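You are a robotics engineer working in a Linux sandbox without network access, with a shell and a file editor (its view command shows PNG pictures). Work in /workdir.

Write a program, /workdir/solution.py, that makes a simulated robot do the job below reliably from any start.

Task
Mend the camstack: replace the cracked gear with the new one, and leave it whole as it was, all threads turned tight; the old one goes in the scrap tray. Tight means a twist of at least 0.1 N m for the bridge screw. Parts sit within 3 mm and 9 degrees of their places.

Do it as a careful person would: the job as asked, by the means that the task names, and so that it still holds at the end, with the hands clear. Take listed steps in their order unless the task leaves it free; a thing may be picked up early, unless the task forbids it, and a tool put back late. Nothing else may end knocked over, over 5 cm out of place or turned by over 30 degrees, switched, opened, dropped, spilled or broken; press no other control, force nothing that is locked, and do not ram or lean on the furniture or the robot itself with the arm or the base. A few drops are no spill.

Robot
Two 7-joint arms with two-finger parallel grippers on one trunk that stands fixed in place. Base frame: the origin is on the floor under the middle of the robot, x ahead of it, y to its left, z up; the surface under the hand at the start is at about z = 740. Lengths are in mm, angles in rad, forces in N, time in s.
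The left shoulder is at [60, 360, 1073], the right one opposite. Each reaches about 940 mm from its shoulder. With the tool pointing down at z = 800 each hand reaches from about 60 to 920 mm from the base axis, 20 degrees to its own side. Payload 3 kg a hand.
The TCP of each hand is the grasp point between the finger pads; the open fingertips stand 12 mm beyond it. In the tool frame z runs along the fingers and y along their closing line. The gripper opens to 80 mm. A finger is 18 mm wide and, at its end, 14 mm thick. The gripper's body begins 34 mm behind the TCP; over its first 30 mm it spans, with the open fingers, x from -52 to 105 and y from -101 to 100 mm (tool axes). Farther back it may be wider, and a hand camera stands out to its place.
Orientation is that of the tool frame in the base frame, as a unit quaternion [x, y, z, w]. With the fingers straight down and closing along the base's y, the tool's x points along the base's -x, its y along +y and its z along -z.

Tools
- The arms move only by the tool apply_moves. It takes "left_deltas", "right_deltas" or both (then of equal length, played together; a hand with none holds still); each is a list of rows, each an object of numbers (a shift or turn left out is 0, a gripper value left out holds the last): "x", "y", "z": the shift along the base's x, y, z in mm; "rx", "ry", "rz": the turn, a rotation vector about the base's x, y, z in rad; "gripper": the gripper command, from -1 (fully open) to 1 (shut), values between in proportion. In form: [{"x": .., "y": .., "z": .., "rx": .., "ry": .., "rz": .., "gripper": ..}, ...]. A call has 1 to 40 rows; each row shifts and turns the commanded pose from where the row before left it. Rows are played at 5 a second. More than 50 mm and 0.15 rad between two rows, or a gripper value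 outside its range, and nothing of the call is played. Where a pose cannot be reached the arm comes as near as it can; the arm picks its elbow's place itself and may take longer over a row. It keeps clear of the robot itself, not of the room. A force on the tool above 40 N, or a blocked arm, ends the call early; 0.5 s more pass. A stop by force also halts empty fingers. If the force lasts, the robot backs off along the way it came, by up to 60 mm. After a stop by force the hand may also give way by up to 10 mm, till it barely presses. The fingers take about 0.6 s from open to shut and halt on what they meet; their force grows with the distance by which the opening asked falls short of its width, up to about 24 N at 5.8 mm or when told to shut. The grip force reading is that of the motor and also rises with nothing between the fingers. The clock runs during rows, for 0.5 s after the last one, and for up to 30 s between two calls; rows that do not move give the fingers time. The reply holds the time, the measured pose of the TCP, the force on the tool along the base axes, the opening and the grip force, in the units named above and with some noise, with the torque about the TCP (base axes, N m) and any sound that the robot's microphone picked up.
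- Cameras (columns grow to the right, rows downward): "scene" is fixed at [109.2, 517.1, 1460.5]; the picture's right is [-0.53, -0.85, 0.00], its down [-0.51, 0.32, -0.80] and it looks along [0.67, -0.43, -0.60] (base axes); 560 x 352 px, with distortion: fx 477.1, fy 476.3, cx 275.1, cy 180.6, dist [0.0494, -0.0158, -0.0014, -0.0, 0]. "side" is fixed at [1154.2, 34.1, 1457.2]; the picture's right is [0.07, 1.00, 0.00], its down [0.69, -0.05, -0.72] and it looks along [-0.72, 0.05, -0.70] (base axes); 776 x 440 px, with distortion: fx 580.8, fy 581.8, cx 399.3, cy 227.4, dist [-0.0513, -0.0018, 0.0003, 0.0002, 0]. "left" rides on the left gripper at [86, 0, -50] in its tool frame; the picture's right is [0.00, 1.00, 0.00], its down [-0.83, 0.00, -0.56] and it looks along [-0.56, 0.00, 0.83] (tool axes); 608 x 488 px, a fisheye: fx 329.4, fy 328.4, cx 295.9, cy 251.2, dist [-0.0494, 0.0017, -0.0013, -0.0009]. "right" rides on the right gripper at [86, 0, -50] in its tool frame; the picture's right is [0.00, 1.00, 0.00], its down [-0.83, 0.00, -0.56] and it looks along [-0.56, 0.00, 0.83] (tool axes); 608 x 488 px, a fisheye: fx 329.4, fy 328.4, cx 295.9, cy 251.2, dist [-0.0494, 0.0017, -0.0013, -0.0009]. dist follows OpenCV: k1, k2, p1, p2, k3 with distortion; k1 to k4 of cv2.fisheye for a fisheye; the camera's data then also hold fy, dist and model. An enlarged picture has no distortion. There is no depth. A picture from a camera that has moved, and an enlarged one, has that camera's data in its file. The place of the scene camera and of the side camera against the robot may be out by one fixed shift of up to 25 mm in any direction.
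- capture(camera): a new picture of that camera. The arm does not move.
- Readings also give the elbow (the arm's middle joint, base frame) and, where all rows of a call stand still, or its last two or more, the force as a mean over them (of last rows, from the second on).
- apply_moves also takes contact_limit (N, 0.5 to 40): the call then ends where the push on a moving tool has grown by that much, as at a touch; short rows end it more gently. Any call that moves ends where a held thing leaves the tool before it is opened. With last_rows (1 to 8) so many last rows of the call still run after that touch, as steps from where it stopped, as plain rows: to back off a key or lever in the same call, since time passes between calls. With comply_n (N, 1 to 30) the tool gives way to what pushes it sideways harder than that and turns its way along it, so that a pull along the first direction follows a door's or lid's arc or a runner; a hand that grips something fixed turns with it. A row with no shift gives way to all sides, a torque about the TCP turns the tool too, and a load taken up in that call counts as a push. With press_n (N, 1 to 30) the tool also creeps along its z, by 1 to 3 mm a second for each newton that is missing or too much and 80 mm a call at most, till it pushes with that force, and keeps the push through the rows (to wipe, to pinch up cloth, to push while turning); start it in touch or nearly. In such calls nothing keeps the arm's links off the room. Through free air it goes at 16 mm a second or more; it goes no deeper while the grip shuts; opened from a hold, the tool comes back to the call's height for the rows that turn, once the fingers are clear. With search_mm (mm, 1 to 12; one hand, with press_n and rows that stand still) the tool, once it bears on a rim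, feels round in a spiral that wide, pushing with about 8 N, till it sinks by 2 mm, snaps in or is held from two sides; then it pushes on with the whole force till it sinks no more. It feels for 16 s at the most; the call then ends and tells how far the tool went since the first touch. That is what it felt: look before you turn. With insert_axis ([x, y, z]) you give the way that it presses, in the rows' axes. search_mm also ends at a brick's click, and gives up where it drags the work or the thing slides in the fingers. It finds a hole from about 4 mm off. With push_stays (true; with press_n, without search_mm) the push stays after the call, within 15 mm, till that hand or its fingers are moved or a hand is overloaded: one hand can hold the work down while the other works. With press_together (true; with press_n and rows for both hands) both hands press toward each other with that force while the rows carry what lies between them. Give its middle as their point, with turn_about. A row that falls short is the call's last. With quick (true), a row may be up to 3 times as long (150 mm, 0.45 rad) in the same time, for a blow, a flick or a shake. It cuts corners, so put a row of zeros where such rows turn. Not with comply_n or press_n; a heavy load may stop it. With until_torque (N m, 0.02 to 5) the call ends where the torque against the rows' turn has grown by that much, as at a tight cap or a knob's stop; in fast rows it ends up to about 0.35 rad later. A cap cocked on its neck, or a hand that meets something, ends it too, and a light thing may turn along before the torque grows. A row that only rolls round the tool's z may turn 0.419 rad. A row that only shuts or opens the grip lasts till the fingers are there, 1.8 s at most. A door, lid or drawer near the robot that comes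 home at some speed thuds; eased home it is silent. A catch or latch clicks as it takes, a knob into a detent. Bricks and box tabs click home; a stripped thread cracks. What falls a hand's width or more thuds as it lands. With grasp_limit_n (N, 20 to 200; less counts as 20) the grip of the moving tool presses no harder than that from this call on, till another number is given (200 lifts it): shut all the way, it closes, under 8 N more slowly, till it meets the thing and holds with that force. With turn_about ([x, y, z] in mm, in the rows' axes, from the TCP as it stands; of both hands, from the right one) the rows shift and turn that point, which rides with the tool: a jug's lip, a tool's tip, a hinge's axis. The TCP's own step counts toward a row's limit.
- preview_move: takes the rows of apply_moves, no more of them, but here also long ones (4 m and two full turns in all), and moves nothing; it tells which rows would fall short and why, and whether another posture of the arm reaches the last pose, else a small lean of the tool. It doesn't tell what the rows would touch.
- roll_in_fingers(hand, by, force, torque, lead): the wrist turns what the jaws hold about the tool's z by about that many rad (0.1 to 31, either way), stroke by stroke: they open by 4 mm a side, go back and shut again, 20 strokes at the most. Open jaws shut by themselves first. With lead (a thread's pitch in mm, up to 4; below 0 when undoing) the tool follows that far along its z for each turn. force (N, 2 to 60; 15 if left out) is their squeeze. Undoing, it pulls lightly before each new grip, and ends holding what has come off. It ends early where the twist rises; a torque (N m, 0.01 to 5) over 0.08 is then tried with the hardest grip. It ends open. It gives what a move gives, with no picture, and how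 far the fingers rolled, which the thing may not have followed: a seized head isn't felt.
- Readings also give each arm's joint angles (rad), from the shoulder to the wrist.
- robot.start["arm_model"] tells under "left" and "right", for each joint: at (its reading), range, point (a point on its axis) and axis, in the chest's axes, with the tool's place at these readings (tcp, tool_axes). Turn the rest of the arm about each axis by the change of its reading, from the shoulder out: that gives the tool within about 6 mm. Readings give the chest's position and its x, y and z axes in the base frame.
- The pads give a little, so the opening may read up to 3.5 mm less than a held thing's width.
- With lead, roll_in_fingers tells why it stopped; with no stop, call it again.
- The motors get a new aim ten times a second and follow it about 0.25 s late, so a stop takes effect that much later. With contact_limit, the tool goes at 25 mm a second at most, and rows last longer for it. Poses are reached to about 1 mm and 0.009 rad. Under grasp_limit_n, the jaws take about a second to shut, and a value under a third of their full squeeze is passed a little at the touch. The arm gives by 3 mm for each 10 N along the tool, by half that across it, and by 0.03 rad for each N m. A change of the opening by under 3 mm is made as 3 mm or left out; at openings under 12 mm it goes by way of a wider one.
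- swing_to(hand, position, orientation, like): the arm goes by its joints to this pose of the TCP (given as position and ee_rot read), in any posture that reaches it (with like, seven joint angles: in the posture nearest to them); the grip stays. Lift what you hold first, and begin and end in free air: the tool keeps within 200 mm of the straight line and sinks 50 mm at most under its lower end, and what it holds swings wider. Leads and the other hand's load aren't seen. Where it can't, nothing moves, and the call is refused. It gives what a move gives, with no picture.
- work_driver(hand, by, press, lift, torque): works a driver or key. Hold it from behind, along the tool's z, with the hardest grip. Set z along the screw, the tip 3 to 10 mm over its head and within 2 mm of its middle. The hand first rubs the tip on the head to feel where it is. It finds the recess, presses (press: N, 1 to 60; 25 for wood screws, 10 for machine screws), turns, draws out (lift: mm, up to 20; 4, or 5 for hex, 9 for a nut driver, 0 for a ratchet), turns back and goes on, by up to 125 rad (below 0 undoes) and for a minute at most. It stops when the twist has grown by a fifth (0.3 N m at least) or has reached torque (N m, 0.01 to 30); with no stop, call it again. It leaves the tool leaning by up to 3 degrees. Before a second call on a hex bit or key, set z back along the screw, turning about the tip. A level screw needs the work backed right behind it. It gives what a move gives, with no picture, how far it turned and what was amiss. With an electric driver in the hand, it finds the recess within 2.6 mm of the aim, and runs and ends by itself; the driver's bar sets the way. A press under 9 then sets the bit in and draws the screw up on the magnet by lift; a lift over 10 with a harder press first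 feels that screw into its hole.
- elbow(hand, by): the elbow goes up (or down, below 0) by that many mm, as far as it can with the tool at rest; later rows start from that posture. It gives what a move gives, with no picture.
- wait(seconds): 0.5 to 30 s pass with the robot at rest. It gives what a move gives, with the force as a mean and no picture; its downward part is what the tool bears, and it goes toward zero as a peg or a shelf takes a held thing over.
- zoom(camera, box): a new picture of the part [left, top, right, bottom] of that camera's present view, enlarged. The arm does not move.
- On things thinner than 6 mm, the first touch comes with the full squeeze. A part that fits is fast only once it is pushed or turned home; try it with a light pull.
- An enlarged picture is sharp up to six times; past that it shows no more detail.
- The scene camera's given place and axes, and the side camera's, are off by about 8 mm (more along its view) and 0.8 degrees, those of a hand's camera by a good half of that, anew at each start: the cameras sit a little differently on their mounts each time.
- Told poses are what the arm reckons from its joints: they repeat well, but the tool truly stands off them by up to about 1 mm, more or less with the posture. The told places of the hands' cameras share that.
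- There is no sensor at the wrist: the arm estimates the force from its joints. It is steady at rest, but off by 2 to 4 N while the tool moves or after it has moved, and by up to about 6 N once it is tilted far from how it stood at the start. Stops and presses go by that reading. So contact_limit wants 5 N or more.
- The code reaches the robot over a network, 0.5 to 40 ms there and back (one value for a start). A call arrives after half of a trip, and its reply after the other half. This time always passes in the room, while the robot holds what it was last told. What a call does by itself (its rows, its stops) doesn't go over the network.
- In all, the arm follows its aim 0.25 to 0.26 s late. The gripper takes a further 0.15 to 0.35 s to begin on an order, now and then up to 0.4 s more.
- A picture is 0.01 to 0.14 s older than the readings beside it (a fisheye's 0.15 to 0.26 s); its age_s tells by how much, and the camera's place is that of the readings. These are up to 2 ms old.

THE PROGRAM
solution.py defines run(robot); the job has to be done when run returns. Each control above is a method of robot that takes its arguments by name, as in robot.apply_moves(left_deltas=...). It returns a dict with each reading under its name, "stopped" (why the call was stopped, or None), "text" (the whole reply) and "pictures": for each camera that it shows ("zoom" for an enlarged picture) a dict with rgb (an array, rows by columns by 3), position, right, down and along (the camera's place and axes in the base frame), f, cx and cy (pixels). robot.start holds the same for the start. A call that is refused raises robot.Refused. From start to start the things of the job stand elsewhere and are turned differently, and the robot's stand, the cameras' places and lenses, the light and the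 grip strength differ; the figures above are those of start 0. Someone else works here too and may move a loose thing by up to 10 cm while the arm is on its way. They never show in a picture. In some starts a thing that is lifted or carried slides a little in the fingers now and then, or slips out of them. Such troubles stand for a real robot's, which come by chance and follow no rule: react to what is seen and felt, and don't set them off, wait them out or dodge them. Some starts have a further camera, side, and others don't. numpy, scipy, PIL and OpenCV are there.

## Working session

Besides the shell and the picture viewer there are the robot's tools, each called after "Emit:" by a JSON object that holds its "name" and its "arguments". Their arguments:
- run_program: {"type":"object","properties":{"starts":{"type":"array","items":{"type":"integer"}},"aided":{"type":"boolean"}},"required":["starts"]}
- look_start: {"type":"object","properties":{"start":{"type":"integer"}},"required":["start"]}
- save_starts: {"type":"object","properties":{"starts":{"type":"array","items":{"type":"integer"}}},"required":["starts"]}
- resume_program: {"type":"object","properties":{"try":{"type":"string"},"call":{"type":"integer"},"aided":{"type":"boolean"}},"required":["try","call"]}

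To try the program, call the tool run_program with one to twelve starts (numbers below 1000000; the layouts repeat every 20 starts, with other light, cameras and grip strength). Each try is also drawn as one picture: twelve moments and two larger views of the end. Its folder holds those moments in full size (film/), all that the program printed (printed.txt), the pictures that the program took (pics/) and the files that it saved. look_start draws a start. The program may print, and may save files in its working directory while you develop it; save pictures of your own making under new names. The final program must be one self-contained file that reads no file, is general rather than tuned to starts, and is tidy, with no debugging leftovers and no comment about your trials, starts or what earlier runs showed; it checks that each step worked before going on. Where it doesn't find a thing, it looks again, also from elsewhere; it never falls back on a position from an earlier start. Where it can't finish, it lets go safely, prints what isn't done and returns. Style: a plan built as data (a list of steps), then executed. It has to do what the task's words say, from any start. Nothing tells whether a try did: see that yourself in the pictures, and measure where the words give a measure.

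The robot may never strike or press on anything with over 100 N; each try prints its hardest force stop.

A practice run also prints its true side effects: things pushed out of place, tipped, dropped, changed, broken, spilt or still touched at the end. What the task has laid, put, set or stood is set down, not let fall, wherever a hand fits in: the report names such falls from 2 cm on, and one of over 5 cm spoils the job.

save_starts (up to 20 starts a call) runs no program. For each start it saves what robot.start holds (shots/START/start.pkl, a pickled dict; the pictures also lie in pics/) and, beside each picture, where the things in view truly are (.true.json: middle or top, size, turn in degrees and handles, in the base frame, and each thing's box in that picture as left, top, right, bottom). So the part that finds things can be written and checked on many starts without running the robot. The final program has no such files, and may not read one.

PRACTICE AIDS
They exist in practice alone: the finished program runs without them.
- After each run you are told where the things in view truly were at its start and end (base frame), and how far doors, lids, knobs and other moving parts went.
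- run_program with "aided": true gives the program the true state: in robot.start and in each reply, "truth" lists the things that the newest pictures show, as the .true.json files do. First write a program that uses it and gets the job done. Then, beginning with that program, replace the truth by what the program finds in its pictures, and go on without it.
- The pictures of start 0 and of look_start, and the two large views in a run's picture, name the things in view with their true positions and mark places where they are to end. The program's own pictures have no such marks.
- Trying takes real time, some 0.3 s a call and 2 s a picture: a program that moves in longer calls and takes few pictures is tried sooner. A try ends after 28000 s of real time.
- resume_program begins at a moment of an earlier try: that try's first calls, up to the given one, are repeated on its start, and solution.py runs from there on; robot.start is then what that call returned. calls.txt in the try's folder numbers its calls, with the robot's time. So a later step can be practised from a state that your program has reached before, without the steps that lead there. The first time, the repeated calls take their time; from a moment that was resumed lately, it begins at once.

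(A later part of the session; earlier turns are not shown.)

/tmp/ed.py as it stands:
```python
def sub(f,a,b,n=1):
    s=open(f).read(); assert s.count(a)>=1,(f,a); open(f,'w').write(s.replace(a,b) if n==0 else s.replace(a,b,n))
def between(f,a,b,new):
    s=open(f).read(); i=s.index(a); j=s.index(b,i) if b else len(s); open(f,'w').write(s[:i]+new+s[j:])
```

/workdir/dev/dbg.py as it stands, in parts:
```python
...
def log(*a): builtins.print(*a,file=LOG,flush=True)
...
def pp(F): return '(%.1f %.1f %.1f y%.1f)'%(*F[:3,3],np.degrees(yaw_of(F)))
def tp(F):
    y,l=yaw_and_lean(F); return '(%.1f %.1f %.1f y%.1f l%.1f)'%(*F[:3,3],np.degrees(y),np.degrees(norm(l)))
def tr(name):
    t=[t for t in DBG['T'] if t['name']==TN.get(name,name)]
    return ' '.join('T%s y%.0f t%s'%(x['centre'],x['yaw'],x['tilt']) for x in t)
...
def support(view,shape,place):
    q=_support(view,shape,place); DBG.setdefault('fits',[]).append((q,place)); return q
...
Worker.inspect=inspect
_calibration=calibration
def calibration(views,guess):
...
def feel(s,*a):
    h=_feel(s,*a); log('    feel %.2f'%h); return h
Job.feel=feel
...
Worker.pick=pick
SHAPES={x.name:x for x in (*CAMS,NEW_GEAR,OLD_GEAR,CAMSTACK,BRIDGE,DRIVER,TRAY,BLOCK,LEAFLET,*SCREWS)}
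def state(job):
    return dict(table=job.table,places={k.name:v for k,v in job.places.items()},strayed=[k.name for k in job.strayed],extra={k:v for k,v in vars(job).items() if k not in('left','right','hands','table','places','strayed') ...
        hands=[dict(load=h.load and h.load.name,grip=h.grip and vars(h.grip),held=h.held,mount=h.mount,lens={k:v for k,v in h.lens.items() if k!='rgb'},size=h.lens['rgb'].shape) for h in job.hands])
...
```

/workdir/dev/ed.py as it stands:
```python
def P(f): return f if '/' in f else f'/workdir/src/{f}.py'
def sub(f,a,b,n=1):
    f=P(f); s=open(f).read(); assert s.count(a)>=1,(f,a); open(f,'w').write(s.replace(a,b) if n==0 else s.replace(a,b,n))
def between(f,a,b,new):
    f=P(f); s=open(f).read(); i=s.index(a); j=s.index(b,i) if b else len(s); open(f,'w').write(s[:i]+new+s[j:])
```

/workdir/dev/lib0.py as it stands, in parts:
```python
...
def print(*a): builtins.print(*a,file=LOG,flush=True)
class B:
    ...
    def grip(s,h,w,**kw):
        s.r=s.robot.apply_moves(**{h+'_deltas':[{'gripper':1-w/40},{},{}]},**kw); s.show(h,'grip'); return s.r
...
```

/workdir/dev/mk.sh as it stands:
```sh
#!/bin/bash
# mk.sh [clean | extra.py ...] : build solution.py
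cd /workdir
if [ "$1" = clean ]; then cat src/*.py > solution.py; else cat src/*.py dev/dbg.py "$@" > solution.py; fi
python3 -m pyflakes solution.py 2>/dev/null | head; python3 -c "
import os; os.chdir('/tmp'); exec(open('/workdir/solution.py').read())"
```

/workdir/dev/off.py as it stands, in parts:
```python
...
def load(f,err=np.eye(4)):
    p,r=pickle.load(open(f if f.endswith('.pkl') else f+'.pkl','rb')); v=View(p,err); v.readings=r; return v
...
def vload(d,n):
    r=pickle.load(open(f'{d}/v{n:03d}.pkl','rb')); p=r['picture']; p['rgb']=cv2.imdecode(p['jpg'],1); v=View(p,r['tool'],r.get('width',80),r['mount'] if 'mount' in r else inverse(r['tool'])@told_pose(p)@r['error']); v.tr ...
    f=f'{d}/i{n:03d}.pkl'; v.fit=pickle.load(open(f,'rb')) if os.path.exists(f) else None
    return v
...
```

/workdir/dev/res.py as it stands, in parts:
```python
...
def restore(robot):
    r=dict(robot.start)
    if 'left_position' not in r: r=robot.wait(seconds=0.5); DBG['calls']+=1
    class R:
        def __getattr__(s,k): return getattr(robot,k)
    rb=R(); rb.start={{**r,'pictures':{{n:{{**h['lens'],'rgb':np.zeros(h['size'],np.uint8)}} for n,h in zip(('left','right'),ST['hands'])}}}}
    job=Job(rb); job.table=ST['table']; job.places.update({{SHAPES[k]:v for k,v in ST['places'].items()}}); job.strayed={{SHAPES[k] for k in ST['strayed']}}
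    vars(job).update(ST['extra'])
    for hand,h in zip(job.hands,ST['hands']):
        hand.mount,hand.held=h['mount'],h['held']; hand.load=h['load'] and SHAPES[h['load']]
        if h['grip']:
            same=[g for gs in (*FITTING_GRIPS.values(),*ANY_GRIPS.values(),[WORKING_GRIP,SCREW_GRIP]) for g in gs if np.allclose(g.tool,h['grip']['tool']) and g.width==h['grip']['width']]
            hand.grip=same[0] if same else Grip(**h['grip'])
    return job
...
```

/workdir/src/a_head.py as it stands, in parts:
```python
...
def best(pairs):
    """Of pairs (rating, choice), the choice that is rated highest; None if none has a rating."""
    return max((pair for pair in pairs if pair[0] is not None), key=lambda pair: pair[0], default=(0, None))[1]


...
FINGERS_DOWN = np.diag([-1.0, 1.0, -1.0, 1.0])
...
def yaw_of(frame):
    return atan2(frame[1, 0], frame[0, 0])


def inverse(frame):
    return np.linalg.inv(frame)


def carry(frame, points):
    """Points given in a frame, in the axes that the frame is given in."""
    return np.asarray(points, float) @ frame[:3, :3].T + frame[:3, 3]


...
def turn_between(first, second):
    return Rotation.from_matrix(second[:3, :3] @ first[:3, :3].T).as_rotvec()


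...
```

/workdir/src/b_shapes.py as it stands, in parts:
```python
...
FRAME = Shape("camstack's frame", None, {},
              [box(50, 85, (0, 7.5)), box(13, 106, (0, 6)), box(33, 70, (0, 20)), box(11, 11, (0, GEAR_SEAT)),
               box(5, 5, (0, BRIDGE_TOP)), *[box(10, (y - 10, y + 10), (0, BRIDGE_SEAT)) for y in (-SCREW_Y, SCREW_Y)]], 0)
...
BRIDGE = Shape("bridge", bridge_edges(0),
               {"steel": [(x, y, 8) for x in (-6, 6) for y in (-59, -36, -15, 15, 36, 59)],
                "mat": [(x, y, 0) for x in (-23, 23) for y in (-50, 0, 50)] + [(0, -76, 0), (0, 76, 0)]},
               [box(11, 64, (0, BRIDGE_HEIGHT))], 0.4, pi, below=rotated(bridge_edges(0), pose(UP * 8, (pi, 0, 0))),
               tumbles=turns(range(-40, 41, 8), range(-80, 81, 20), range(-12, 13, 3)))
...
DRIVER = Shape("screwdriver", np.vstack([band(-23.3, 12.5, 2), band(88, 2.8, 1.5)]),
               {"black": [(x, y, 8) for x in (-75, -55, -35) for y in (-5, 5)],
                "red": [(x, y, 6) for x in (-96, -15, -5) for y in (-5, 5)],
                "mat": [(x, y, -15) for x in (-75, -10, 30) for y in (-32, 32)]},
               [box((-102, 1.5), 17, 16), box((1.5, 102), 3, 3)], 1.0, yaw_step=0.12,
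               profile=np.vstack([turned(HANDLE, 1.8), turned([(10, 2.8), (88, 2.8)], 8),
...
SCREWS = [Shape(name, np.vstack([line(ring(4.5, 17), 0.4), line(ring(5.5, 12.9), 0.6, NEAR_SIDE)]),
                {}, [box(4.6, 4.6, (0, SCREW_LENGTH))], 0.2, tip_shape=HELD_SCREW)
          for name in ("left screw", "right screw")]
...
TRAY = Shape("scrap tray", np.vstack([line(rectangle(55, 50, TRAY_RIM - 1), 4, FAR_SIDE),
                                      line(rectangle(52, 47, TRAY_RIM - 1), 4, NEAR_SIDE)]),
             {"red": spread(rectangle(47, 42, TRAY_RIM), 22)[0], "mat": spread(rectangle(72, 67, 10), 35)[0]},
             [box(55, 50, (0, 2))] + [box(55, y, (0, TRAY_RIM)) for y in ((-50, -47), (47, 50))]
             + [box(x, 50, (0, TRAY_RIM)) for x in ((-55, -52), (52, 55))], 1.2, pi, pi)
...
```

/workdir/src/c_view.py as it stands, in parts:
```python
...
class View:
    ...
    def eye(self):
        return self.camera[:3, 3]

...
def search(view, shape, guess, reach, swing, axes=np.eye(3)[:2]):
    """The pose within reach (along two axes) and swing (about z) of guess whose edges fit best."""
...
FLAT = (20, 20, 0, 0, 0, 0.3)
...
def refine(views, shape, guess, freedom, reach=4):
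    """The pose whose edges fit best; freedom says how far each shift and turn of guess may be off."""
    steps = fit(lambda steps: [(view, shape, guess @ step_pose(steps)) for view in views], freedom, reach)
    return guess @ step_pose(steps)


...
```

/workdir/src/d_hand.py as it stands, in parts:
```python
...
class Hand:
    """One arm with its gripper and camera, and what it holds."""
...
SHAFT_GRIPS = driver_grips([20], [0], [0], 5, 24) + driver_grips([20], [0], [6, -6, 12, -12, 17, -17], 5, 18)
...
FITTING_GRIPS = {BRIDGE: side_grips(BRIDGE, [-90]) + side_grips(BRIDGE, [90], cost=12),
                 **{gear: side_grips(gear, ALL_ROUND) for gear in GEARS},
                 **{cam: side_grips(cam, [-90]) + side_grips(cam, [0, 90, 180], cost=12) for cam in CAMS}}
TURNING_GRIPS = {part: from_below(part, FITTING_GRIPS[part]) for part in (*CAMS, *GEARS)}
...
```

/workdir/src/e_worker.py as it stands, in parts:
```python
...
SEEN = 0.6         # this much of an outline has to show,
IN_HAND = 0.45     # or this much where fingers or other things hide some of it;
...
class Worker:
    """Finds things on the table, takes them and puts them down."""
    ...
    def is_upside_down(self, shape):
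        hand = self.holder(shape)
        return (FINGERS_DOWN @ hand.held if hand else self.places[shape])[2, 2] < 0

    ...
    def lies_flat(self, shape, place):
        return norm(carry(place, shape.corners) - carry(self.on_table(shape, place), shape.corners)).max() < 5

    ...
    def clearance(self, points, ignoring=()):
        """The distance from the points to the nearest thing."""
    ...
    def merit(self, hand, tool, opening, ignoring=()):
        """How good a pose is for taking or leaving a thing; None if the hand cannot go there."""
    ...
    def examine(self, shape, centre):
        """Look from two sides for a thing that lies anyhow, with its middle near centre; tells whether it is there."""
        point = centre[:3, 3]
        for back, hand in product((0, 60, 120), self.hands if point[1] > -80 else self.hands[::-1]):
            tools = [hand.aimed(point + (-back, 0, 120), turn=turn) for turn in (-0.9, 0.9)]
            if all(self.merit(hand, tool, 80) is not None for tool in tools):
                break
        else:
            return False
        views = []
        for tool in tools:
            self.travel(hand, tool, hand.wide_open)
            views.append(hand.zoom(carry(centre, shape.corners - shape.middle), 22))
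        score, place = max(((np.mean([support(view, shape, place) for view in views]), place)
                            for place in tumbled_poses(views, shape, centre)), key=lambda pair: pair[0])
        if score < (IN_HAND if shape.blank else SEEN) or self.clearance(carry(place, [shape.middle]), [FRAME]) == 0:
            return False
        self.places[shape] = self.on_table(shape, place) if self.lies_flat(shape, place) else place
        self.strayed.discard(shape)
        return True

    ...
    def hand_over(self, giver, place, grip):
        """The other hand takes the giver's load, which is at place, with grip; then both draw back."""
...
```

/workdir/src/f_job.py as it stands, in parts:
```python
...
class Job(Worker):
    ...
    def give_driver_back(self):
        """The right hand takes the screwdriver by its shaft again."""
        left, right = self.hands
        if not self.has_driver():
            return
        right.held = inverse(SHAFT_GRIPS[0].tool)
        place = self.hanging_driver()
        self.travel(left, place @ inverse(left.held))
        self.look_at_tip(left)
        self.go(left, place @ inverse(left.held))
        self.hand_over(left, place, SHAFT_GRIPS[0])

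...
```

```bash
cd /workdir; cat > /tmp/e3.py <<'E'
exec(open('/workdir/dev/ed.py').read())
F='f_job'
sub(F,'''        right.held = inverse(SHAFT_GRIPS[0].tool)
''','''        grip = best((self.merit(right, self.driver_home @ grip.tool, grip.opening) or -99, grip) for grip in SHAFT_GRIPS)
        right.held = inverse(grip.tool)
''')
sub(F,'self.hand_over(left, place, SHAFT_GRIPS[0])','self.hand_over(left, place, grip)')
sub(F,'takes the screwdriver by its shaft again."""','takes the screwdriver by its shaft again, in the way that suits its place on the table."""')
W='e_worker'
sub(W,'return (FINGERS_DOWN @ hand.held if hand else self.places[shape])[2, 2] < 0','return shape in TURNING_GRIPS and (FINGERS_DOWN @ hand.held if hand else self.places[shape])[2, 2] < 0')
sub(W,'''        if score < (IN_HAND if shape.blank else SEEN) or self.clearance(carry(place, [shape.middle]), [FRAME]) == 0:
''','''        is_another = self.clearance(carry(place, [shape.middle]), [shape, FRAME]) == 0
        if is_another or score < (IN_HAND if shape.blank else SEEN):
''')
G='/workdir/dev/dbg.py'
sub(G,"log('    feel %.2f'%h)","log('    feel',h and round(h,2))")
sub(G,"CAMSTACK,BRIDGE,DRIVER,TRAY","CAMSTACK,FRAME,BRIDGE,DRIVER,TRAY")
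sub(G,"'places','strayed')}","'places','strayed','missed')}")
sub(G,"_calibration=calibration","""_examine=Worker.examine
def examine(s,shape,centre):
    DBG['fits']=[]; n=DBG['n']; ok=_examine(s,shape,centre); F=DBG['fits']
    if not F: log('    examine',shape.name,pp(centre),'no view'); return ok
    q,pl=max((((a[0]+b[0])/2,a[1]) for a,b in zip(F[::2],F[1::2])),key=lambda p:p[0])
    log('    v%03d'%DBG['n'],'examine',shape.name,'from',pp(centre),'%.2f'%q,'OK' if ok else 'NO',carry(pl,shape.middle).round(1),'y%.0f t%.0f'%(np.degrees(yaw_of(pl)),np.degrees(acos(np.clip(pl[2,2],-1,1)))),'flat' if s.lies_flat(shape,pl) else '',tr(shape.name))
    for k in (1,2): pickle.dump(dict(shape=shape.name,guess=centre,place=pl,a=(),k={}),open('i%03d.pkl'%(n+k),'wb'))
    return ok
Worker.examine=examine
def traced(cls,name):
    f=getattr(cls,name)
    def g(s,*a,**k):
        log('  >',name,*[getattr(x,'name','') for x in a]); return f(s,*a,**k)
    setattr(cls,name,g)
for c,n in ((Worker,'drag'),(Worker,'move_aside'),(Job,'set_aside'),(Job,'turn_over'),(Worker,'hand_over'),(Job,'hunt')): traced(c,n)
_calibration=calibration""")
sub('/workdir/dev/res.py',"for gs in (*FITTING_GRIPS.values(),","for gs in (*FITTING_GRIPS.values(),*TURNING_GRIPS.values(),")
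sub('/workdir/dev/res.py',"and g.width==h['grip']['width']]","and abs(g.width-h['grip']['width'])<.01]")
E
python3 /tmp/e3.py; dev/mk.sh; cat > /tmp/g.py <<'E'
exec(open('/workdir/dev/off.py').read())
import re
for d in sorted(glob.glob('/workdir/runs/030_start*'))[:8]:
    for l in open(d+'/log.txt'):
        m=re.match(r'\s+v(\d+) \w inspect (new gear|cracked gear) (\S+) (OK|NO)',l)
        if not m: continue
        v=vload(d,int(m[1])); f=v.fit; shape=SHAPES[m[2]]
        if f['k'].get('least') and f['a'][0]==2: shape=shape.mounted
        a=f['a']; axes=a[2] if len(a)>2 else np.eye(3)[:2]; fr=a[3] if len(a)>3 else FLAT
        p=refine([v],shape,search(v,shape,f['guess'],a[0],a[1],axes),fr)
        print(d[-2:],m[1],m[2],'reach',round(a[0]),m[3],m[4],'-> %.2f'%support(v,shape,p),(p-f['place'])[:3,3].round(1),np.degrees(turn_between(f['place'],p)).round(1),'hand' if 'in tool' in l else '')
E
python3 /tmp/g.py | awk '$6!=2' | sort -k9,9n | cut -c1-100 | head -40
```

```text
20 013 new gear reach 14 0.81 OK -> 0.81 [-0. -0.  0.] [0.  0.  0.1] 
20 016 new gear reach 8 0.84 OK -> 0.82 [0. 0. 0.] [ 0.  0. -0.] 
20 017 new gear reach 6 0.57 OK -> 0.64 [ 0.4  0.9 -0.5] [ 0.3 -0.1  0.1] hand
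20 018 new gear reach 8 0.83 OK -> 0.82 [-0. -0.  0.] [0. 0. 0.] 
20 057 cracked gear reach 6 0.83 OK -> 0.82 [ 0. -0.  0.] [-0.  0.  0.] hand
20 058 cracked gear reach 8 0.84 OK -> 0.79 [-0. -0.  0.] [0. 0. 0.] 
20 059 new gear reach 8 0.84 OK -> 0.85 [-0. -0.  0.] [0. 0. 0.] 
20 060 new gear reach 6 0.63 OK -> 0.72 [-0.4 -0.6 -0.4] [-0.1  0.2 -0. ] hand
20 107 cracked gear reach 8 0.80 OK -> 0.81 [ 0. -0.  0.] [0. 0. 0.] 
20 108 cracked gear reach 6 0.52 OK -> 0.61 [ 0.1  0.9 -0.5] [0.2 0.  0. ] hand
20 109 cracked gear reach 8 0.86 OK -> 0.84 [ 0. -0.  0.] [0. 0. 0.] 
29 013 new gear reach 14 0.86 OK -> 0.86 [-0. -0.  0.] [0. 0. 0.] 
29 054 cracked gear reach 6 0.82 OK -> 0.80 [-0. -0. -0.] [-0.  0.  0.] hand
29 055 cracked gear reach 8 0.84 OK -> 0.83 [-0.  0.  0.] [ 0.  0. -0.] 
29 056 new gear reach 8 0.83 OK -> 0.84 [-0. -0.  0.] [0. 0. 0.] 
29 057 new gear reach 6 0.63 OK -> 0.69 [ 0.3 -0.5 -0.3] [-0.2 -0.1  0.1] hand
40 013 new gear reach 14 0.84 OK -> 0.83 [-0. -0.  0.] [0.  0.  0.1] 
40 016 new gear reach 8 0.78 OK -> 0.79 [ 0. -0.  0.] [0.  0.  0.1] 
40 017 new gear reach 6 0.59 OK -> 0.67 [ 0.2  0.4 -0.3] [ 0.2 -0.   0. ] hand
40 018 new gear reach 8 0.62 OK -> 0.63 [ 0.  -0.2  0. ] [0.  0.  0.2] 
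40 057 cracked gear reach 6 0.84 OK -> 0.83 [-0.1 -0.1 -0.2] [-0.1  0.2  0. ] hand
40 058 cracked gear reach 8 0.84 OK -> 0.83 [0. 0. 0.] [ 0.  0. -0.] 
40 059 new gear reach 8 0.84 OK -> 0.85 [-0.  0.  0.] [0.  0.  0.1] 
40 060 new gear reach 6 0.63 OK -> 0.71 [-0.3 -0.6 -0.3] [-0.1  0.1  0.1] hand
40 102 cracked gear reach 8 0.67 OK -> 0.70 [ 0.  -0.1  0. ] [0.  0.  0.2] 
40 103 cracked gear reach 6 0.60 OK -> 0.66 [ 0.3  0.6 -0.4] [ 0.2 -0.   0. ] hand
40 104 cracked gear reach 8 0.75 OK -> 0.69 [-0.  -0.1  0. ] [0.  0.  0.1] 
41 013 new gear reach 14 0.84 OK -> 0.83 [-0. -0.  0.] [0. 0. 0.] 
41 056 cracked gear reach 6 0.84 OK -> 0.82 [-0.2  0.  -0.4] [0.1 0.5 0. ] hand
41 057 cracked gear reach 8 0.84 OK -> 0.83 [0. 0. 0.] [0. 0. 0.] 
41 058 new gear reach 8 0.86 OK -> 0.86 [-0.  0.  0.] [0. 0. 0.] 
41 059 new gear reach 6 0.65 OK -> 0.73 [-0.4 -0.7 -0.4] [-0.1  0.2 -0. ] hand
42 013 new gear reach 14 0.86 OK -> 0.84 [-0. -0.  0.] [0.  0.  0.1] 
42 057 cracked gear reach 6 0.82 OK -> 0.80 [-0.4  0.  -0.6] [-0.   0.6  0. ] hand
42 058 cracked gear reach 8 0.83 OK -> 0.82 [-0. -0.  0.] [ 0.  0. -0.] 
42 059 new gear reach 8 0.84 OK -> 0.82 [ 0. -0.  0.] [0. 0. 0.] 
42 060 new gear reach 6 0.57 OK -> 0.66 [-0.1 -1.2 -0.6] [-0.2  0.1  0. ] hand
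42 100 cracked gear reach 8 0.80 OK -> 0.79 [-0.  0.  0.] [0. 0. 0.] 
42 101 cracked gear reach 6 0.54 OK -> 0.60 [ 0.7  0.7 -0.6] [ 0.2 -0.1  0. ] hand
42 102 cracked gear reach 8 0.84 OK -> 0.77 [ 0. -0.  0.] [0.  0.  0.1] 
```

```bash
cd /workdir; cat > dev/drop2.py <<'E'

# ---- DEV: let things fall at random while they are carried
DROP=dict(p=0.22,rng=None,n=0,most=6)
_play=Hand.play
def play(s,rows,**k):
    if DROP['rng'] is None: DROP['rng']=np.random.default_rng(int(s.lens['rgb'].sum())%1000003+DBG['calls'])
    rng=DROP['rng']; level=sum(hypot(r.get('x',0),r.get('y',0)) for r in rows)
    if s.load and s.load not in SCREWS and not k and level>60 and DROP['n']<DROP['most'] and rng.random()<DROP['p']*(0.4 if s.load is DRIVER else 1):
        DROP['n']+=1; at=int(rng.integers(0,max(1,len(rows)-3))); rows=[dict(r) for r in rows[:at+4]]+[{},{},{}]
        rows[at]['gripper']=max(-1,1-(s.width+(12 if s.load is not DRIVER else 34))/40)
        log('!! DROP',s.name,s.load.name,'row',at,'from',tp(s.tool))
        r=_play(s,rows); _play(s,[{'gripper':1},{},{},{},{}]); s.readings['stopped']='practice drop'; return {**r,'stopped':'practice drop'}
    return _play(s,rows,**k)
Hand.play=play
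E
dev/mk.sh dev/drop2.py
```

```text
(no output)
```

Emit:
{"name": "run_program", "arguments": {"starts": [0,1,2,3,4,5,6,7,8,9,10,11], "aided": true}}

```text
start 0: the program ran to its end; ended at 714 s after 251 calls; force stops 0; side effects: cs gear old is still touched; picture: runs/032_start0/film.png
truly, at the start (base frame, mm): new gear middle [717.0, -88.0, 747.0], turned 34.0 degrees; red zigzag cam middle [680.0, 100.0, 783.0], turned -90.0 degrees; yellow scallop cam middle [680.0, 100.0, 794.0], turned -90.0 degrees; green blind hem cam middle [680.0, 100.0, 805.0], turned -90.0 degrees; blue wave cam middle [680.0, 100.0, 816.0], turned -90.0 degrees; bearing bridge middle [680.0, 100.0, 827.0], turned -90.0 degrees; bridge screw middle [680.0, 152.0, 826.0], turned -90.0 degrees; bridge screw middle [680.0, 48.0, 826.0], turned -90.0 degrees; cracked gear middle [680.0, 100.0, 771.0], turned -90.0 degrees; scrap top [545.0, -176.0, 744.0], turned -53.0 degrees; scrap tray middle [545.0, -176.0, 754.0], turned -53.0 degrees; leaflet middle [847.0, 221.0, 873.0], turned -84.0 degrees; screw block middle [670.0, 420.0, 745.0], turned 0.0 degrees; cross screwdriver middle [827.0, -139.0, 755.0], turned 104.0 degrees
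truly, at the end (base frame, mm): new gear middle [717.0, -88.0, 747.0], turned 34.0 degrees; red zigzag cam middle [560.0, 100.0, 746.0], turned -67.0 degrees; yellow scallop cam middle [520.0, 360.0, 746.0], turned -90.0 degrees; green blind hem cam middle [600.0, 240.0, 746.0], turned -67.0 degrees; blue wave cam middle [644.0, 357.0, 746.0], turned 103.0 degrees; bearing bridge middle [520.0, 220.0, 744.0], turned -90.0 degrees; bridge screw middle [692.0, 421.0, 751.0], turned 101.0 degrees; bridge screw middle [651.0, 421.0, 751.0], turned 100.0 degrees; cracked gear middle [477.0, 401.0, 1051.0], turned 50.0 degrees; scrap top [545.0, -176.0, 744.0], turned -53.0 degrees; cross screwdriver middle [621.0, -279.0, 755.0], turned 44.0 degrees; screw block middle [672.0, 420.0, 745.0], turned 0.0 degrees; scrap tray middle [545.0, -176.0, 754.0], turned -53.0 degrees
take off the blue cam: the blue cam has left the fingers
take off the cracked gear: there is no room for the cracked gear
take off the cracked gear: there is no room for the cracked gear
take off the cracked gear: there is no room for the cracked gear
take off the cracked gear: there is no room for the cracked gear
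take off the cracked gear: there is no room for the cracked gear
take off the cracked gear: there is no room for the cracked gear
take off the cracked gear: there is no room for the cracked gear
take off the cracked gear: there is no room for the cracked gear
take off the cracked gear: there is no room for the cracked gear
take off the cracked gear: there is no room for the cracked gear
lay down what the hands hold: there is no room for the cracked gear
lay down what the hands hold: there is no room for the cracked gear
lay down what the hands hold: there is no room for the cracked gear
lay down what the hands hold: there is no room for the cracked gear
lay down what the hands hold: there is no room for the cracked gear
lay down what the hands hold: there is no room for the cracked gear
lay down what the hands hold: there is no room for the cracked gear
lay down what the hands hold: there is no room for the cracked gear
lay down what the hands hold: there is no room for the cracked gear
lay down what the hands hold: there is no room for the cracked gear
Not done: take off the cracked gear; put on the new gear; put on the red cam; put on the yellow cam; put on the green cam; put on the blue cam; put on the bridge; put in the left screw; run in the left screw; put in the right screw; run in the right screw; tighten the left screw; tighten the right screw; put the screwdriver back; put the cracked gear in the scrap tray; check that the screws are down

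start 1: the program ran to its end; ended at 742 s after 249 calls; force stops 0; side effects: cs gear old was dropped, not set down; picture: runs/032_start1/film.png
truly, at the start (base frame, mm): new gear middle [620.0, -99.0, 747.0], turned -171.0 degrees; red zigzag cam middle [730.0, 0.0, 783.0], turned -90.0 degrees; yellow scallop cam middle [730.0, 0.0, 794.0], turned -90.0 degrees; green blind hem cam middle [730.0, 0.0, 805.0], turned -90.0 degrees; blue wave cam middle [730.0, 0.0, 816.0], turned -90.0 degrees; bearing bridge middle [730.0, 0.0, 827.0], turned -90.0 degrees; bridge screw middle [730.0, 52.0, 826.0], turned -90.0 degrees; bridge screw middle [730.0, -52.0, 826.0], turned -90.0 degrees; cracked gear middle [730.0, 0.0, 771.0], turned -90.0 degrees; scrap top [681.0, -323.0, 744.0], turned -163.0 degrees; scrap tray middle [681.0, -323.0, 754.0], turned -163.0 degrees; screw block middle [720.0, 320.0, 745.0], turned 0.0 degrees; cross screwdriver middle [822.0, -177.0, 755.0], turned 83.0 degrees
truly, at the end (base frame, mm): 
take out the left screw: the screwdriver has left the fingers
take off the cracked gear: there is no room for the cracked gear
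take off the cracked gear: there is no room for the cracked gear
take off the cracked gear: there is no room for the cracked gear
take off the cracked gear: there is no room for the cracked gear
take off the cracked gear: there is no room for the cracked gear
take off the cracked gear: there is no room for the cracked gear
take off the cracked gear: there is no room for the cracked gear
take off the cracked gear: there is no room for the cracked gear
take off the cracked gear: there is no room for the cracked gear
take off the cracked gear: there is no room for the cracked gear
lay down what the hands hold: there is no room for the cracked gear
lay down what the hands hold: there is no room for the cracked gear
lay down what the hands hold: there is no room for the cracked gear
lay down what the hands hold: there is no room for the cracked gear
lay down what the hands hold: there is no room for the cracked gear
lay down what the hands hold: there is no room for the cracked gear
lay down what the hands hold: there is no room for the cracked gear
lay down what the hands hold: there is no room for the cracked gear
lay down what the hands hold: there is no room for the cracked gear
lay down what the hands hold: there is no room for the cracked gear
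move the hands clear: the cracked gear has left the fingers
Not done: take off the cracked gear; put on the new gear; put on the red cam; put on the yellow cam; put on the green cam; put on the blue cam; put on the bridge; put in the left screw; run in the left screw; put in the right screw; run in the right screw; tighten the left screw; tighten the right screw; put the screwdriver back; put the cracked gear in the scrap tray; check that the screws are down

start 2: the program ran to its end; ended at 742 s after 256 calls; force stops 0; side effects: cs gear old was dropped, not set down; picture: runs/032_start2/film.png
truly, at the start (base frame, mm): new gear middle [631.0, -13.0, 747.0], turned 80.0 degrees; red zigzag cam middle [730.0, 50.0, 783.0], turned -90.0 degrees; yellow scallop cam middle [730.0, 50.0, 794.0], turned -90.0 degrees; green blind hem cam middle [730.0, 50.0, 805.0], turned -90.0 degrees; blue wave cam middle [730.0, 50.0, 816.0], turned -90.0 degrees; bearing bridge middle [730.0, 50.0, 827.0], turned -90.0 degrees; bridge screw middle [730.0, 102.0, 826.0], turned -90.0 degrees; bridge screw middle [730.0, -2.0, 826.0], turned -90.0 degrees; cracked gear middle [730.0, 50.0, 771.0], turned -90.0 degrees; scrap top [627.0, -205.0, 744.0], turned 0.0 degrees; scrap tray middle [627.0, -205.0, 754.0], turned 0.0 degrees; screw block middle [720.0, 370.0, 745.0], turned 0.0 degrees; cross screwdriver middle [794.0, -227.0, 755.0], turned 120.0 degrees
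truly, at the end (base frame, mm): 
take off the bridge: the bridge has left the fingers
take off the cracked gear: there is no room for the cracked gear
take off the cracked gear: there is no room for the cracked gear
take off the cracked gear: there is no room for the cracked gear
take off the cracked gear: there is no room for the cracked gear
take off the cracked gear: there is no room for the cracked gear
take off the cracked gear: there is no room for the cracked gear
take off the cracked gear: there is no room for the cracked gear
take off the cracked gear: there is no room for the cracked gear
take off the cracked gear: there is no room for the cracked gear
take off the cracked gear: there is no room for the cracked gear
lay down what the hands hold: there is no room for the cracked gear
lay down what the hands hold: there is no room for the cracked gear
lay down what the hands hold: there is no room for the cracked gear
lay down what the hands hold: there is no room for the cracked gear
lay down what the hands hold: there is no room for the cracked gear
lay down what the hands hold: there is no room for the cracked gear
lay down what the hands hold: there is no room for the cracked gear
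lay down what the hands hold: there is no room for the cracked gear
lay down what the hands hold: there is no room for the cracked gear
lay down what the hands hold: there is no room for the cracked gear
move the hands clear: the cracked gear has left the fingers
Not done: take off the cracked gear; put on the new gear; put on the red cam; put on the yellow cam; put on the green cam; put on the blue cam; put on the bridge; put in the left screw; run in the left screw; put in the right screw; run in the right screw; tighten the left screw; tighten the right screw; put the screwdriver back; put the cracked gear in the scrap tray; check that the screws are down

start 3: the program ran to its end; ended at 759 s after 262 calls; force stops 0; side effects: cs gear old is still touched; picture: runs/032_start3/film.png
truly, at the start (base frame, mm): new gear middle [747.0, -124.0, 747.0], turned 112.0 degrees; red zigzag cam middle [680.0, 50.0, 783.0], turned -90.0 degrees; yellow scallop cam middle [680.0, 50.0, 794.0], turned -90.0 degrees; green blind hem cam middle [680.0, 50.0, 805.0], turned -90.0 degrees; blue wave cam middle [680.0, 50.0, 816.0], turned -90.0 degrees; bearing bridge middle [680.0, 50.0, 827.0], turned -90.0 degrees; bridge screw middle [680.0, 102.0, 826.0], turned -90.0 degrees; bridge screw middle [680.0, -2.0, 826.0], turned -90.0 degrees; cracked gear middle [680.0, 50.0, 771.0], turned -90.0 degrees; scrap top [554.0, -123.0, 744.0], turned 49.0 degrees; scrap tray middle [554.0, -123.0, 754.0], turned 49.0 degrees; screw block middle [670.0, 370.0, 745.0], turned 0.0 degrees; cross screwdriver middle [718.0, -297.0, 755.0], turned 65.0 degrees; leaflet middle [908.0, 162.0, 873.0], turned -86.0 degrees
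truly, at the end (base frame, mm): new gear middle [747.0, -124.0, 747.0], turned 112.0 degrees; red zigzag cam middle [480.0, 300.0, 746.0], turned 15.0 degrees; yellow scallop cam middle [583.0, 39.0, 746.0], turned -83.0 degrees; green blind hem cam middle [580.0, 300.0, 746.0], turned -90.0 degrees; blue wave cam middle [600.0, 200.0, 746.0], turned -90.0 degrees; bearing bridge middle [520.0, 180.0, 744.0], turned -89.0 degrees; bridge screw middle [690.0, 370.0, 751.0], turned 92.0 degrees; bridge screw middle [651.0, 370.0, 751.0], turned 89.0 degrees; cracked gear middle [477.0, 403.0, 1052.0], turned 51.0 degrees; scrap top [554.0, -123.0, 744.0], turned 49.0 degrees; screw block middle [671.0, 370.0, 745.0], turned 0.0 degrees; scrap tray middle [554.0, -123.0, 754.0], turned 49.0 degrees; cross screwdriver middle [496.0, -63.0, 765.0], turned 19.0 degrees
take out the left screw: the screwdriver has left the fingers
take off the yellow cam: the yellow cam has left the fingers
take off the red cam: the red cam has left the fingers
take off the cracked gear: there is no room for the cracked gear
take off the cracked gear: there is no room for the cracked gear
take off the cracked gear: there is no room for the cracked gear
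take off the cracked gear: there is no room for the cracked gear
take off the cracked gear: there is no room for the cracked gear
take off the cracked gear: there is no room for the cracked gear
take off the cracked gear: there is no room for the cracked gear
take off the cracked gear: there is no room for the cracked gear
take off the cracked gear: there is no room for the cracked gear
take off the cracked gear: there is no room for the cracked gear
lay down what the hands hold: there is no room for the cracked gear
lay down what the hands hold: there is no room for the cracked gear
lay down what the hands hold: there is no room for the cracked gear
lay down what the hands hold: there is no room for the cracked gear
lay down what the hands hold: there is no room for the cracked gear
lay down what the hands hold: there is no room for the cracked gear
lay down what the hands hold: there is no room for the cracked gear
lay down what the hands hold: there is no room for the cracked gear
lay down what the hands hold: there is no room for the cracked gear
lay down what the hands hold: there is no room for the cracked gear
Not done: take off the cracked gear; put on the new gear; put on the red cam; put on the yellow cam; put on the green cam; put on the blue cam; put on the bridge; put in the left screw; run in the left screw; put in the right screw; run in the right screw; tighten the left screw; tighten the right screw; put the screwdriver back; put the cracked gear in the scrap tray; check that the screws are down

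start 4: the program ran to its end; ended at 748 s after 274 calls; force stops 0; side effects: cs gear old is still touched; picture: runs/032_start4/film.png
truly, at the start (base frame, mm): new gear middle [677.0, -72.0, 747.0], turned 149.0 degrees; red zigzag cam middle [680.0, 100.0, 783.0], turned -90.0 degrees; yellow scallop cam middle [680.0, 100.0, 794.0], turned -90.0 degrees; green blind hem cam middle [680.0, 100.0, 805.0], turned -90.0 degrees; blue wave cam middle [680.0, 100.0, 816.0], turned -90.0 degrees; bearing bridge middle [680.0, 100.0, 827.0], turned -90.0 degrees; bridge screw middle [680.0, 152.0, 826.0], turned -90.0 degrees; bridge screw middle [680.0, 48.0, 826.0], turned -90.0 degrees; cracked gear middle [680.0, 100.0, 771.0], turned -90.0 degrees; scrap top [545.0, -189.0, 744.0], turned -82.0 degrees; screw block middle [670.0, 420.0, 745.0], turned 0.0 degrees; scrap tray middle [545.0, -189.0, 754.0], turned -82.0 degrees; cross screwdriver middle [701.0, -226.0, 755.0], turned 114.0 degrees; leaflet middle [951.0, 161.0, 873.0], turned -86.0 degrees
truly, at the end (base frame, mm): new gear middle [677.0, -72.0, 747.0], turned 149.0 degrees; red zigzag cam middle [460.0, 359.0, 746.0], turned -44.0 degrees; yellow scallop cam middle [460.0, 119.0, 746.0], turned -90.0 degrees; green blind hem cam middle [559.0, 120.0, 746.0], turned -68.0 degrees; blue wave cam middle [600.0, 260.0, 746.0], turned -91.0 degrees; bearing bridge middle [520.0, 240.0, 744.0], turned -90.0 degrees; bridge screw middle [691.0, 420.0, 751.0], turned 96.0 degrees; bridge screw middle [651.0, 420.0, 751.0], turned 102.0 degrees; cracked gear middle [477.0, 401.0, 1051.0], turned 51.0 degrees; scrap top [545.0, -189.0, 744.0], turned -82.0 degrees; cross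 screwdriver middle [617.0, -279.0, 753.0], turned 70.0 degrees; screw block middle [671.0, 420.0, 745.0], turned 0.0 degrees; scrap tray middle [545.0, -189.0, 754.0], turned -82.0 degrees
loosen the left screw: the screwdriver has left the fingers
take off the cracked gear: there is no room for the cracked gear
take off the cracked gear: there is no room for the cracked gear
take off the cracked gear: there is no room for the cracked gear
take off the cracked gear: there is no room for the cracked gear
take off the cracked gear: there is no room for the cracked gear
take off the cracked gear: there is no room for the cracked gear
take off the cracked gear: there is no room for the cracked gear
take off the cracked gear: there is no room for the cracked gear
take off the cracked gear: there is no room for the cracked gear
take off the cracked gear: there is no room for the cracked gear
lay down what the hands hold: there is no room for the cracked gear
lay down what the hands hold: there is no room for the cracked gear
lay down what the hands hold: there is no room for the cracked gear
lay down what the hands hold: there is no room for the cracked gear
lay down what the hands hold: there is no room for the cracked gear
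lay down what the hands hold: there is no room for the cracked gear
lay down what the hands hold: there is no room for the cracked gear
lay down what the hands hold: there is no room for the cracked gear
lay down what the hands hold: there is no room for the cracked gear
lay down what the hands hold: there is no room for the cracked gear
Not done: take off the cracked gear; put on the new gear; put on the red cam; put on the yellow cam; put on the green cam; put on the blue cam; put on the bridge; put in the left screw; run in the left screw; put in the right screw; run in the right screw; tighten the left screw; tighten the right screw; put the screwdriver back; put the cracked gear in the scrap tray; check that the screws are down

start 5: the program ran to its end; ended at 756 s after 263 calls; force stops 0; side effects: cs gear old is still touched; picture: runs/032_start5/film.png
truly, at the start (base frame, mm): new gear middle [584.0, -47.0, 747.0], turned 44.0 degrees; red zigzag cam middle [680.0, 100.0, 783.0], turned -90.0 degrees; yellow scallop cam middle [680.0, 100.0, 794.0], turned -90.0 degrees; green blind hem cam middle [680.0, 100.0, 805.0], turned -90.0 degrees; blue wave cam middle [680.0, 100.0, 816.0], turned -90.0 degrees; bearing bridge middle [680.0, 100.0, 827.0], turned -90.0 degrees; bridge screw middle [680.0, 152.0, 826.0], turned -90.0 degrees; bridge screw middle [680.0, 48.0, 826.0], turned -90.0 degrees; cracked gear middle [680.0, 100.0, 771.0], turned -90.0 degrees; scrap top [673.0, -171.0, 744.0], turned 31.0 degrees; scrap tray middle [673.0, -171.0, 754.0], turned 31.0 degrees; cross screwdriver middle [804.0, -147.0, 755.0], turned 87.0 degrees; screw block middle [670.0, 420.0, 745.0], turned 0.0 degrees
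truly, at the end (base frame, mm): new gear middle [588.0, -41.0, 747.0], turned 41.0 degrees; red zigzag cam middle [562.0, 123.0, 745.0], turned -92.0 degrees; yellow scallop cam middle [461.0, 101.0, 746.0], turned -90.0 degrees; green blind hem cam middle [560.0, 341.0, 746.0], turned -44.0 degrees; blue wave cam middle [601.0, 240.0, 746.0], turned -67.0 degrees; bearing bridge middle [520.0, 220.0, 744.0], turned -90.0 degrees; bridge screw middle [691.0, 420.0, 751.0], turned 8.0 degrees; bridge screw middle [650.0, 421.0, 751.0], turned 101.0 degrees; cracked gear middle [479.0, 402.0, 1050.0], turned 50.0 degrees; scrap top [673.0, -171.0, 744.0], turned 31.0 degrees; screw block middle [671.0, 420.0, 745.0], turned 0.0 degrees; scrap tray middle [673.0, -171.0, 754.0], turned 31.0 degrees
take out the left screw: the screwdriver has left the fingers
take off the red cam: the red cam has left the fingers
take off the red cam: the red cam has left the fingers
take off the cracked gear: there is no room for the cracked gear
take off the cracked gear: there is no room for the cracked gear
take off the cracked gear: there is no room for the cracked gear
take off the cracked gear: there is no room for the cracked gear
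take off the cracked gear: there is no room for the cracked gear
take off the cracked gear: there is no room for the cracked gear
take off the cracked gear: there is no room for the cracked gear
take off the cracked gear: there is no room for the cracked gear
take off the cracked gear: there is no room for the cracked gear
take off the cracked gear: there is no room for the cracked gear
lay down what the hands hold: there is no room for the cracked gear
lay down what the hands hold: there is no room for the cracked gear
lay down what the hands hold: there is no room for the cracked gear
lay down what the hands hold: there is no room for the cracked gear
lay down what the hands hold: there is no room for the cracked gear
lay down what the hands hold: there is no room for the cracked gear
lay down what the hands hold: there is no room for the cracked gear
lay down what the hands hold: there is no room for the cracked gear
lay down what the hands hold: there is no room for the cracked gear
lay down what the hands hold: there is no room for the cracked gear
Not done: take off the cracked gear; put on the new gear; put on the red cam; put on the yellow cam; put on the green cam; put on the blue cam; put on the bridge; put in the left screw; run in the left screw; put in the right screw; run in the right screw; tighten the left screw; tighten the right screw; put the screwdriver back; put the cracked gear in the scrap tray; check that the screws are down

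start 6: the program ran to its end; ended at 715 s after 251 calls; force stops 0; side effects: cs gear old is still touched; picture: runs/032_start6/film.png
truly, at the start (base frame, mm): new gear middle [758.0, -129.0, 747.0], turned -17.0 degrees; red zigzag cam middle [680.0, 0.0, 783.0], turned -90.0 degrees; yellow scallop cam middle [680.0, 0.0, 794.0], turned -90.0 degrees; green blind hem cam middle [680.0, 0.0, 805.0], turned -90.0 degrees; blue wave cam middle [680.0, 0.0, 816.0], turned -90.0 degrees; bearing bridge middle [680.0, 0.0, 827.0], turned -90.0 degrees; bridge screw middle [680.0, 52.0, 826.0], turned -90.0 degrees; bridge screw middle [680.0, -52.0, 826.0], turned -90.0 degrees; cracked gear middle [680.0, 0.0, 771.0], turned -90.0 degrees; scrap top [616.0, -214.0, 744.0], turned 103.0 degrees; screw block middle [670.0, 320.0, 745.0], turned 0.0 degrees; scrap tray middle [616.0, -214.0, 754.0], turned 103.0 degrees; leaflet middle [930.0, 94.0, 873.0], turned -84.0 degrees; cross screwdriver middle [774.0, -298.0, 755.0], turned 90.0 degrees
truly, at the end (base frame, mm): new gear middle [758.0, -129.0, 747.0], turned -17.0 degrees; red zigzag cam middle [480.0, 240.0, 746.0], turned 179.0 degrees; yellow scallop cam middle [460.0, 0.0, 746.0], turned -90.0 degrees; green blind hem cam middle [579.0, 240.0, 746.0], turned -90.0 degrees; blue wave cam middle [600.0, 140.0, 746.0], turned -68.0 degrees; bearing bridge middle [520.0, 120.0, 744.0], turned -90.0 degrees; bridge screw middle [691.0, 320.0, 751.0], turned 86.0 degrees; bridge screw middle [650.0, 319.0, 751.0], turned 124.0 degrees; cracked gear middle [479.0, 402.0, 1052.0], turned 50.0 degrees; scrap top [616.0, -214.0, 744.0], turned 103.0 degrees; cross screwdriver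 middle [643.0, -319.0, 755.0], turned -2.0 degrees; screw block middle [671.0, 320.0, 745.0], turned 0.0 degrees; scrap tray middle [616.0, -214.0, 754.0], turned 103.0 degrees
take off the cracked gear: there is no room for the cracked gear
take off the cracked gear: there is no room for the cracked gear
take off the cracked gear: there is no room for the cracked gear
take off the cracked gear: there is no room for the cracked gear
take off the cracked gear: there is no room for the cracked gear
take off the cracked gear: there is no room for the cracked gear
take off the cracked gear: there is no room for the cracked gear
take off the cracked gear: there is no room for the cracked gear
take off the cracked gear: there is no room for the cracked gear
take off the cracked gear: there is no room for the cracked gear
lay down what the hands hold: there is no room for the cracked gear
lay down what the hands hold: there is no room for the cracked gear
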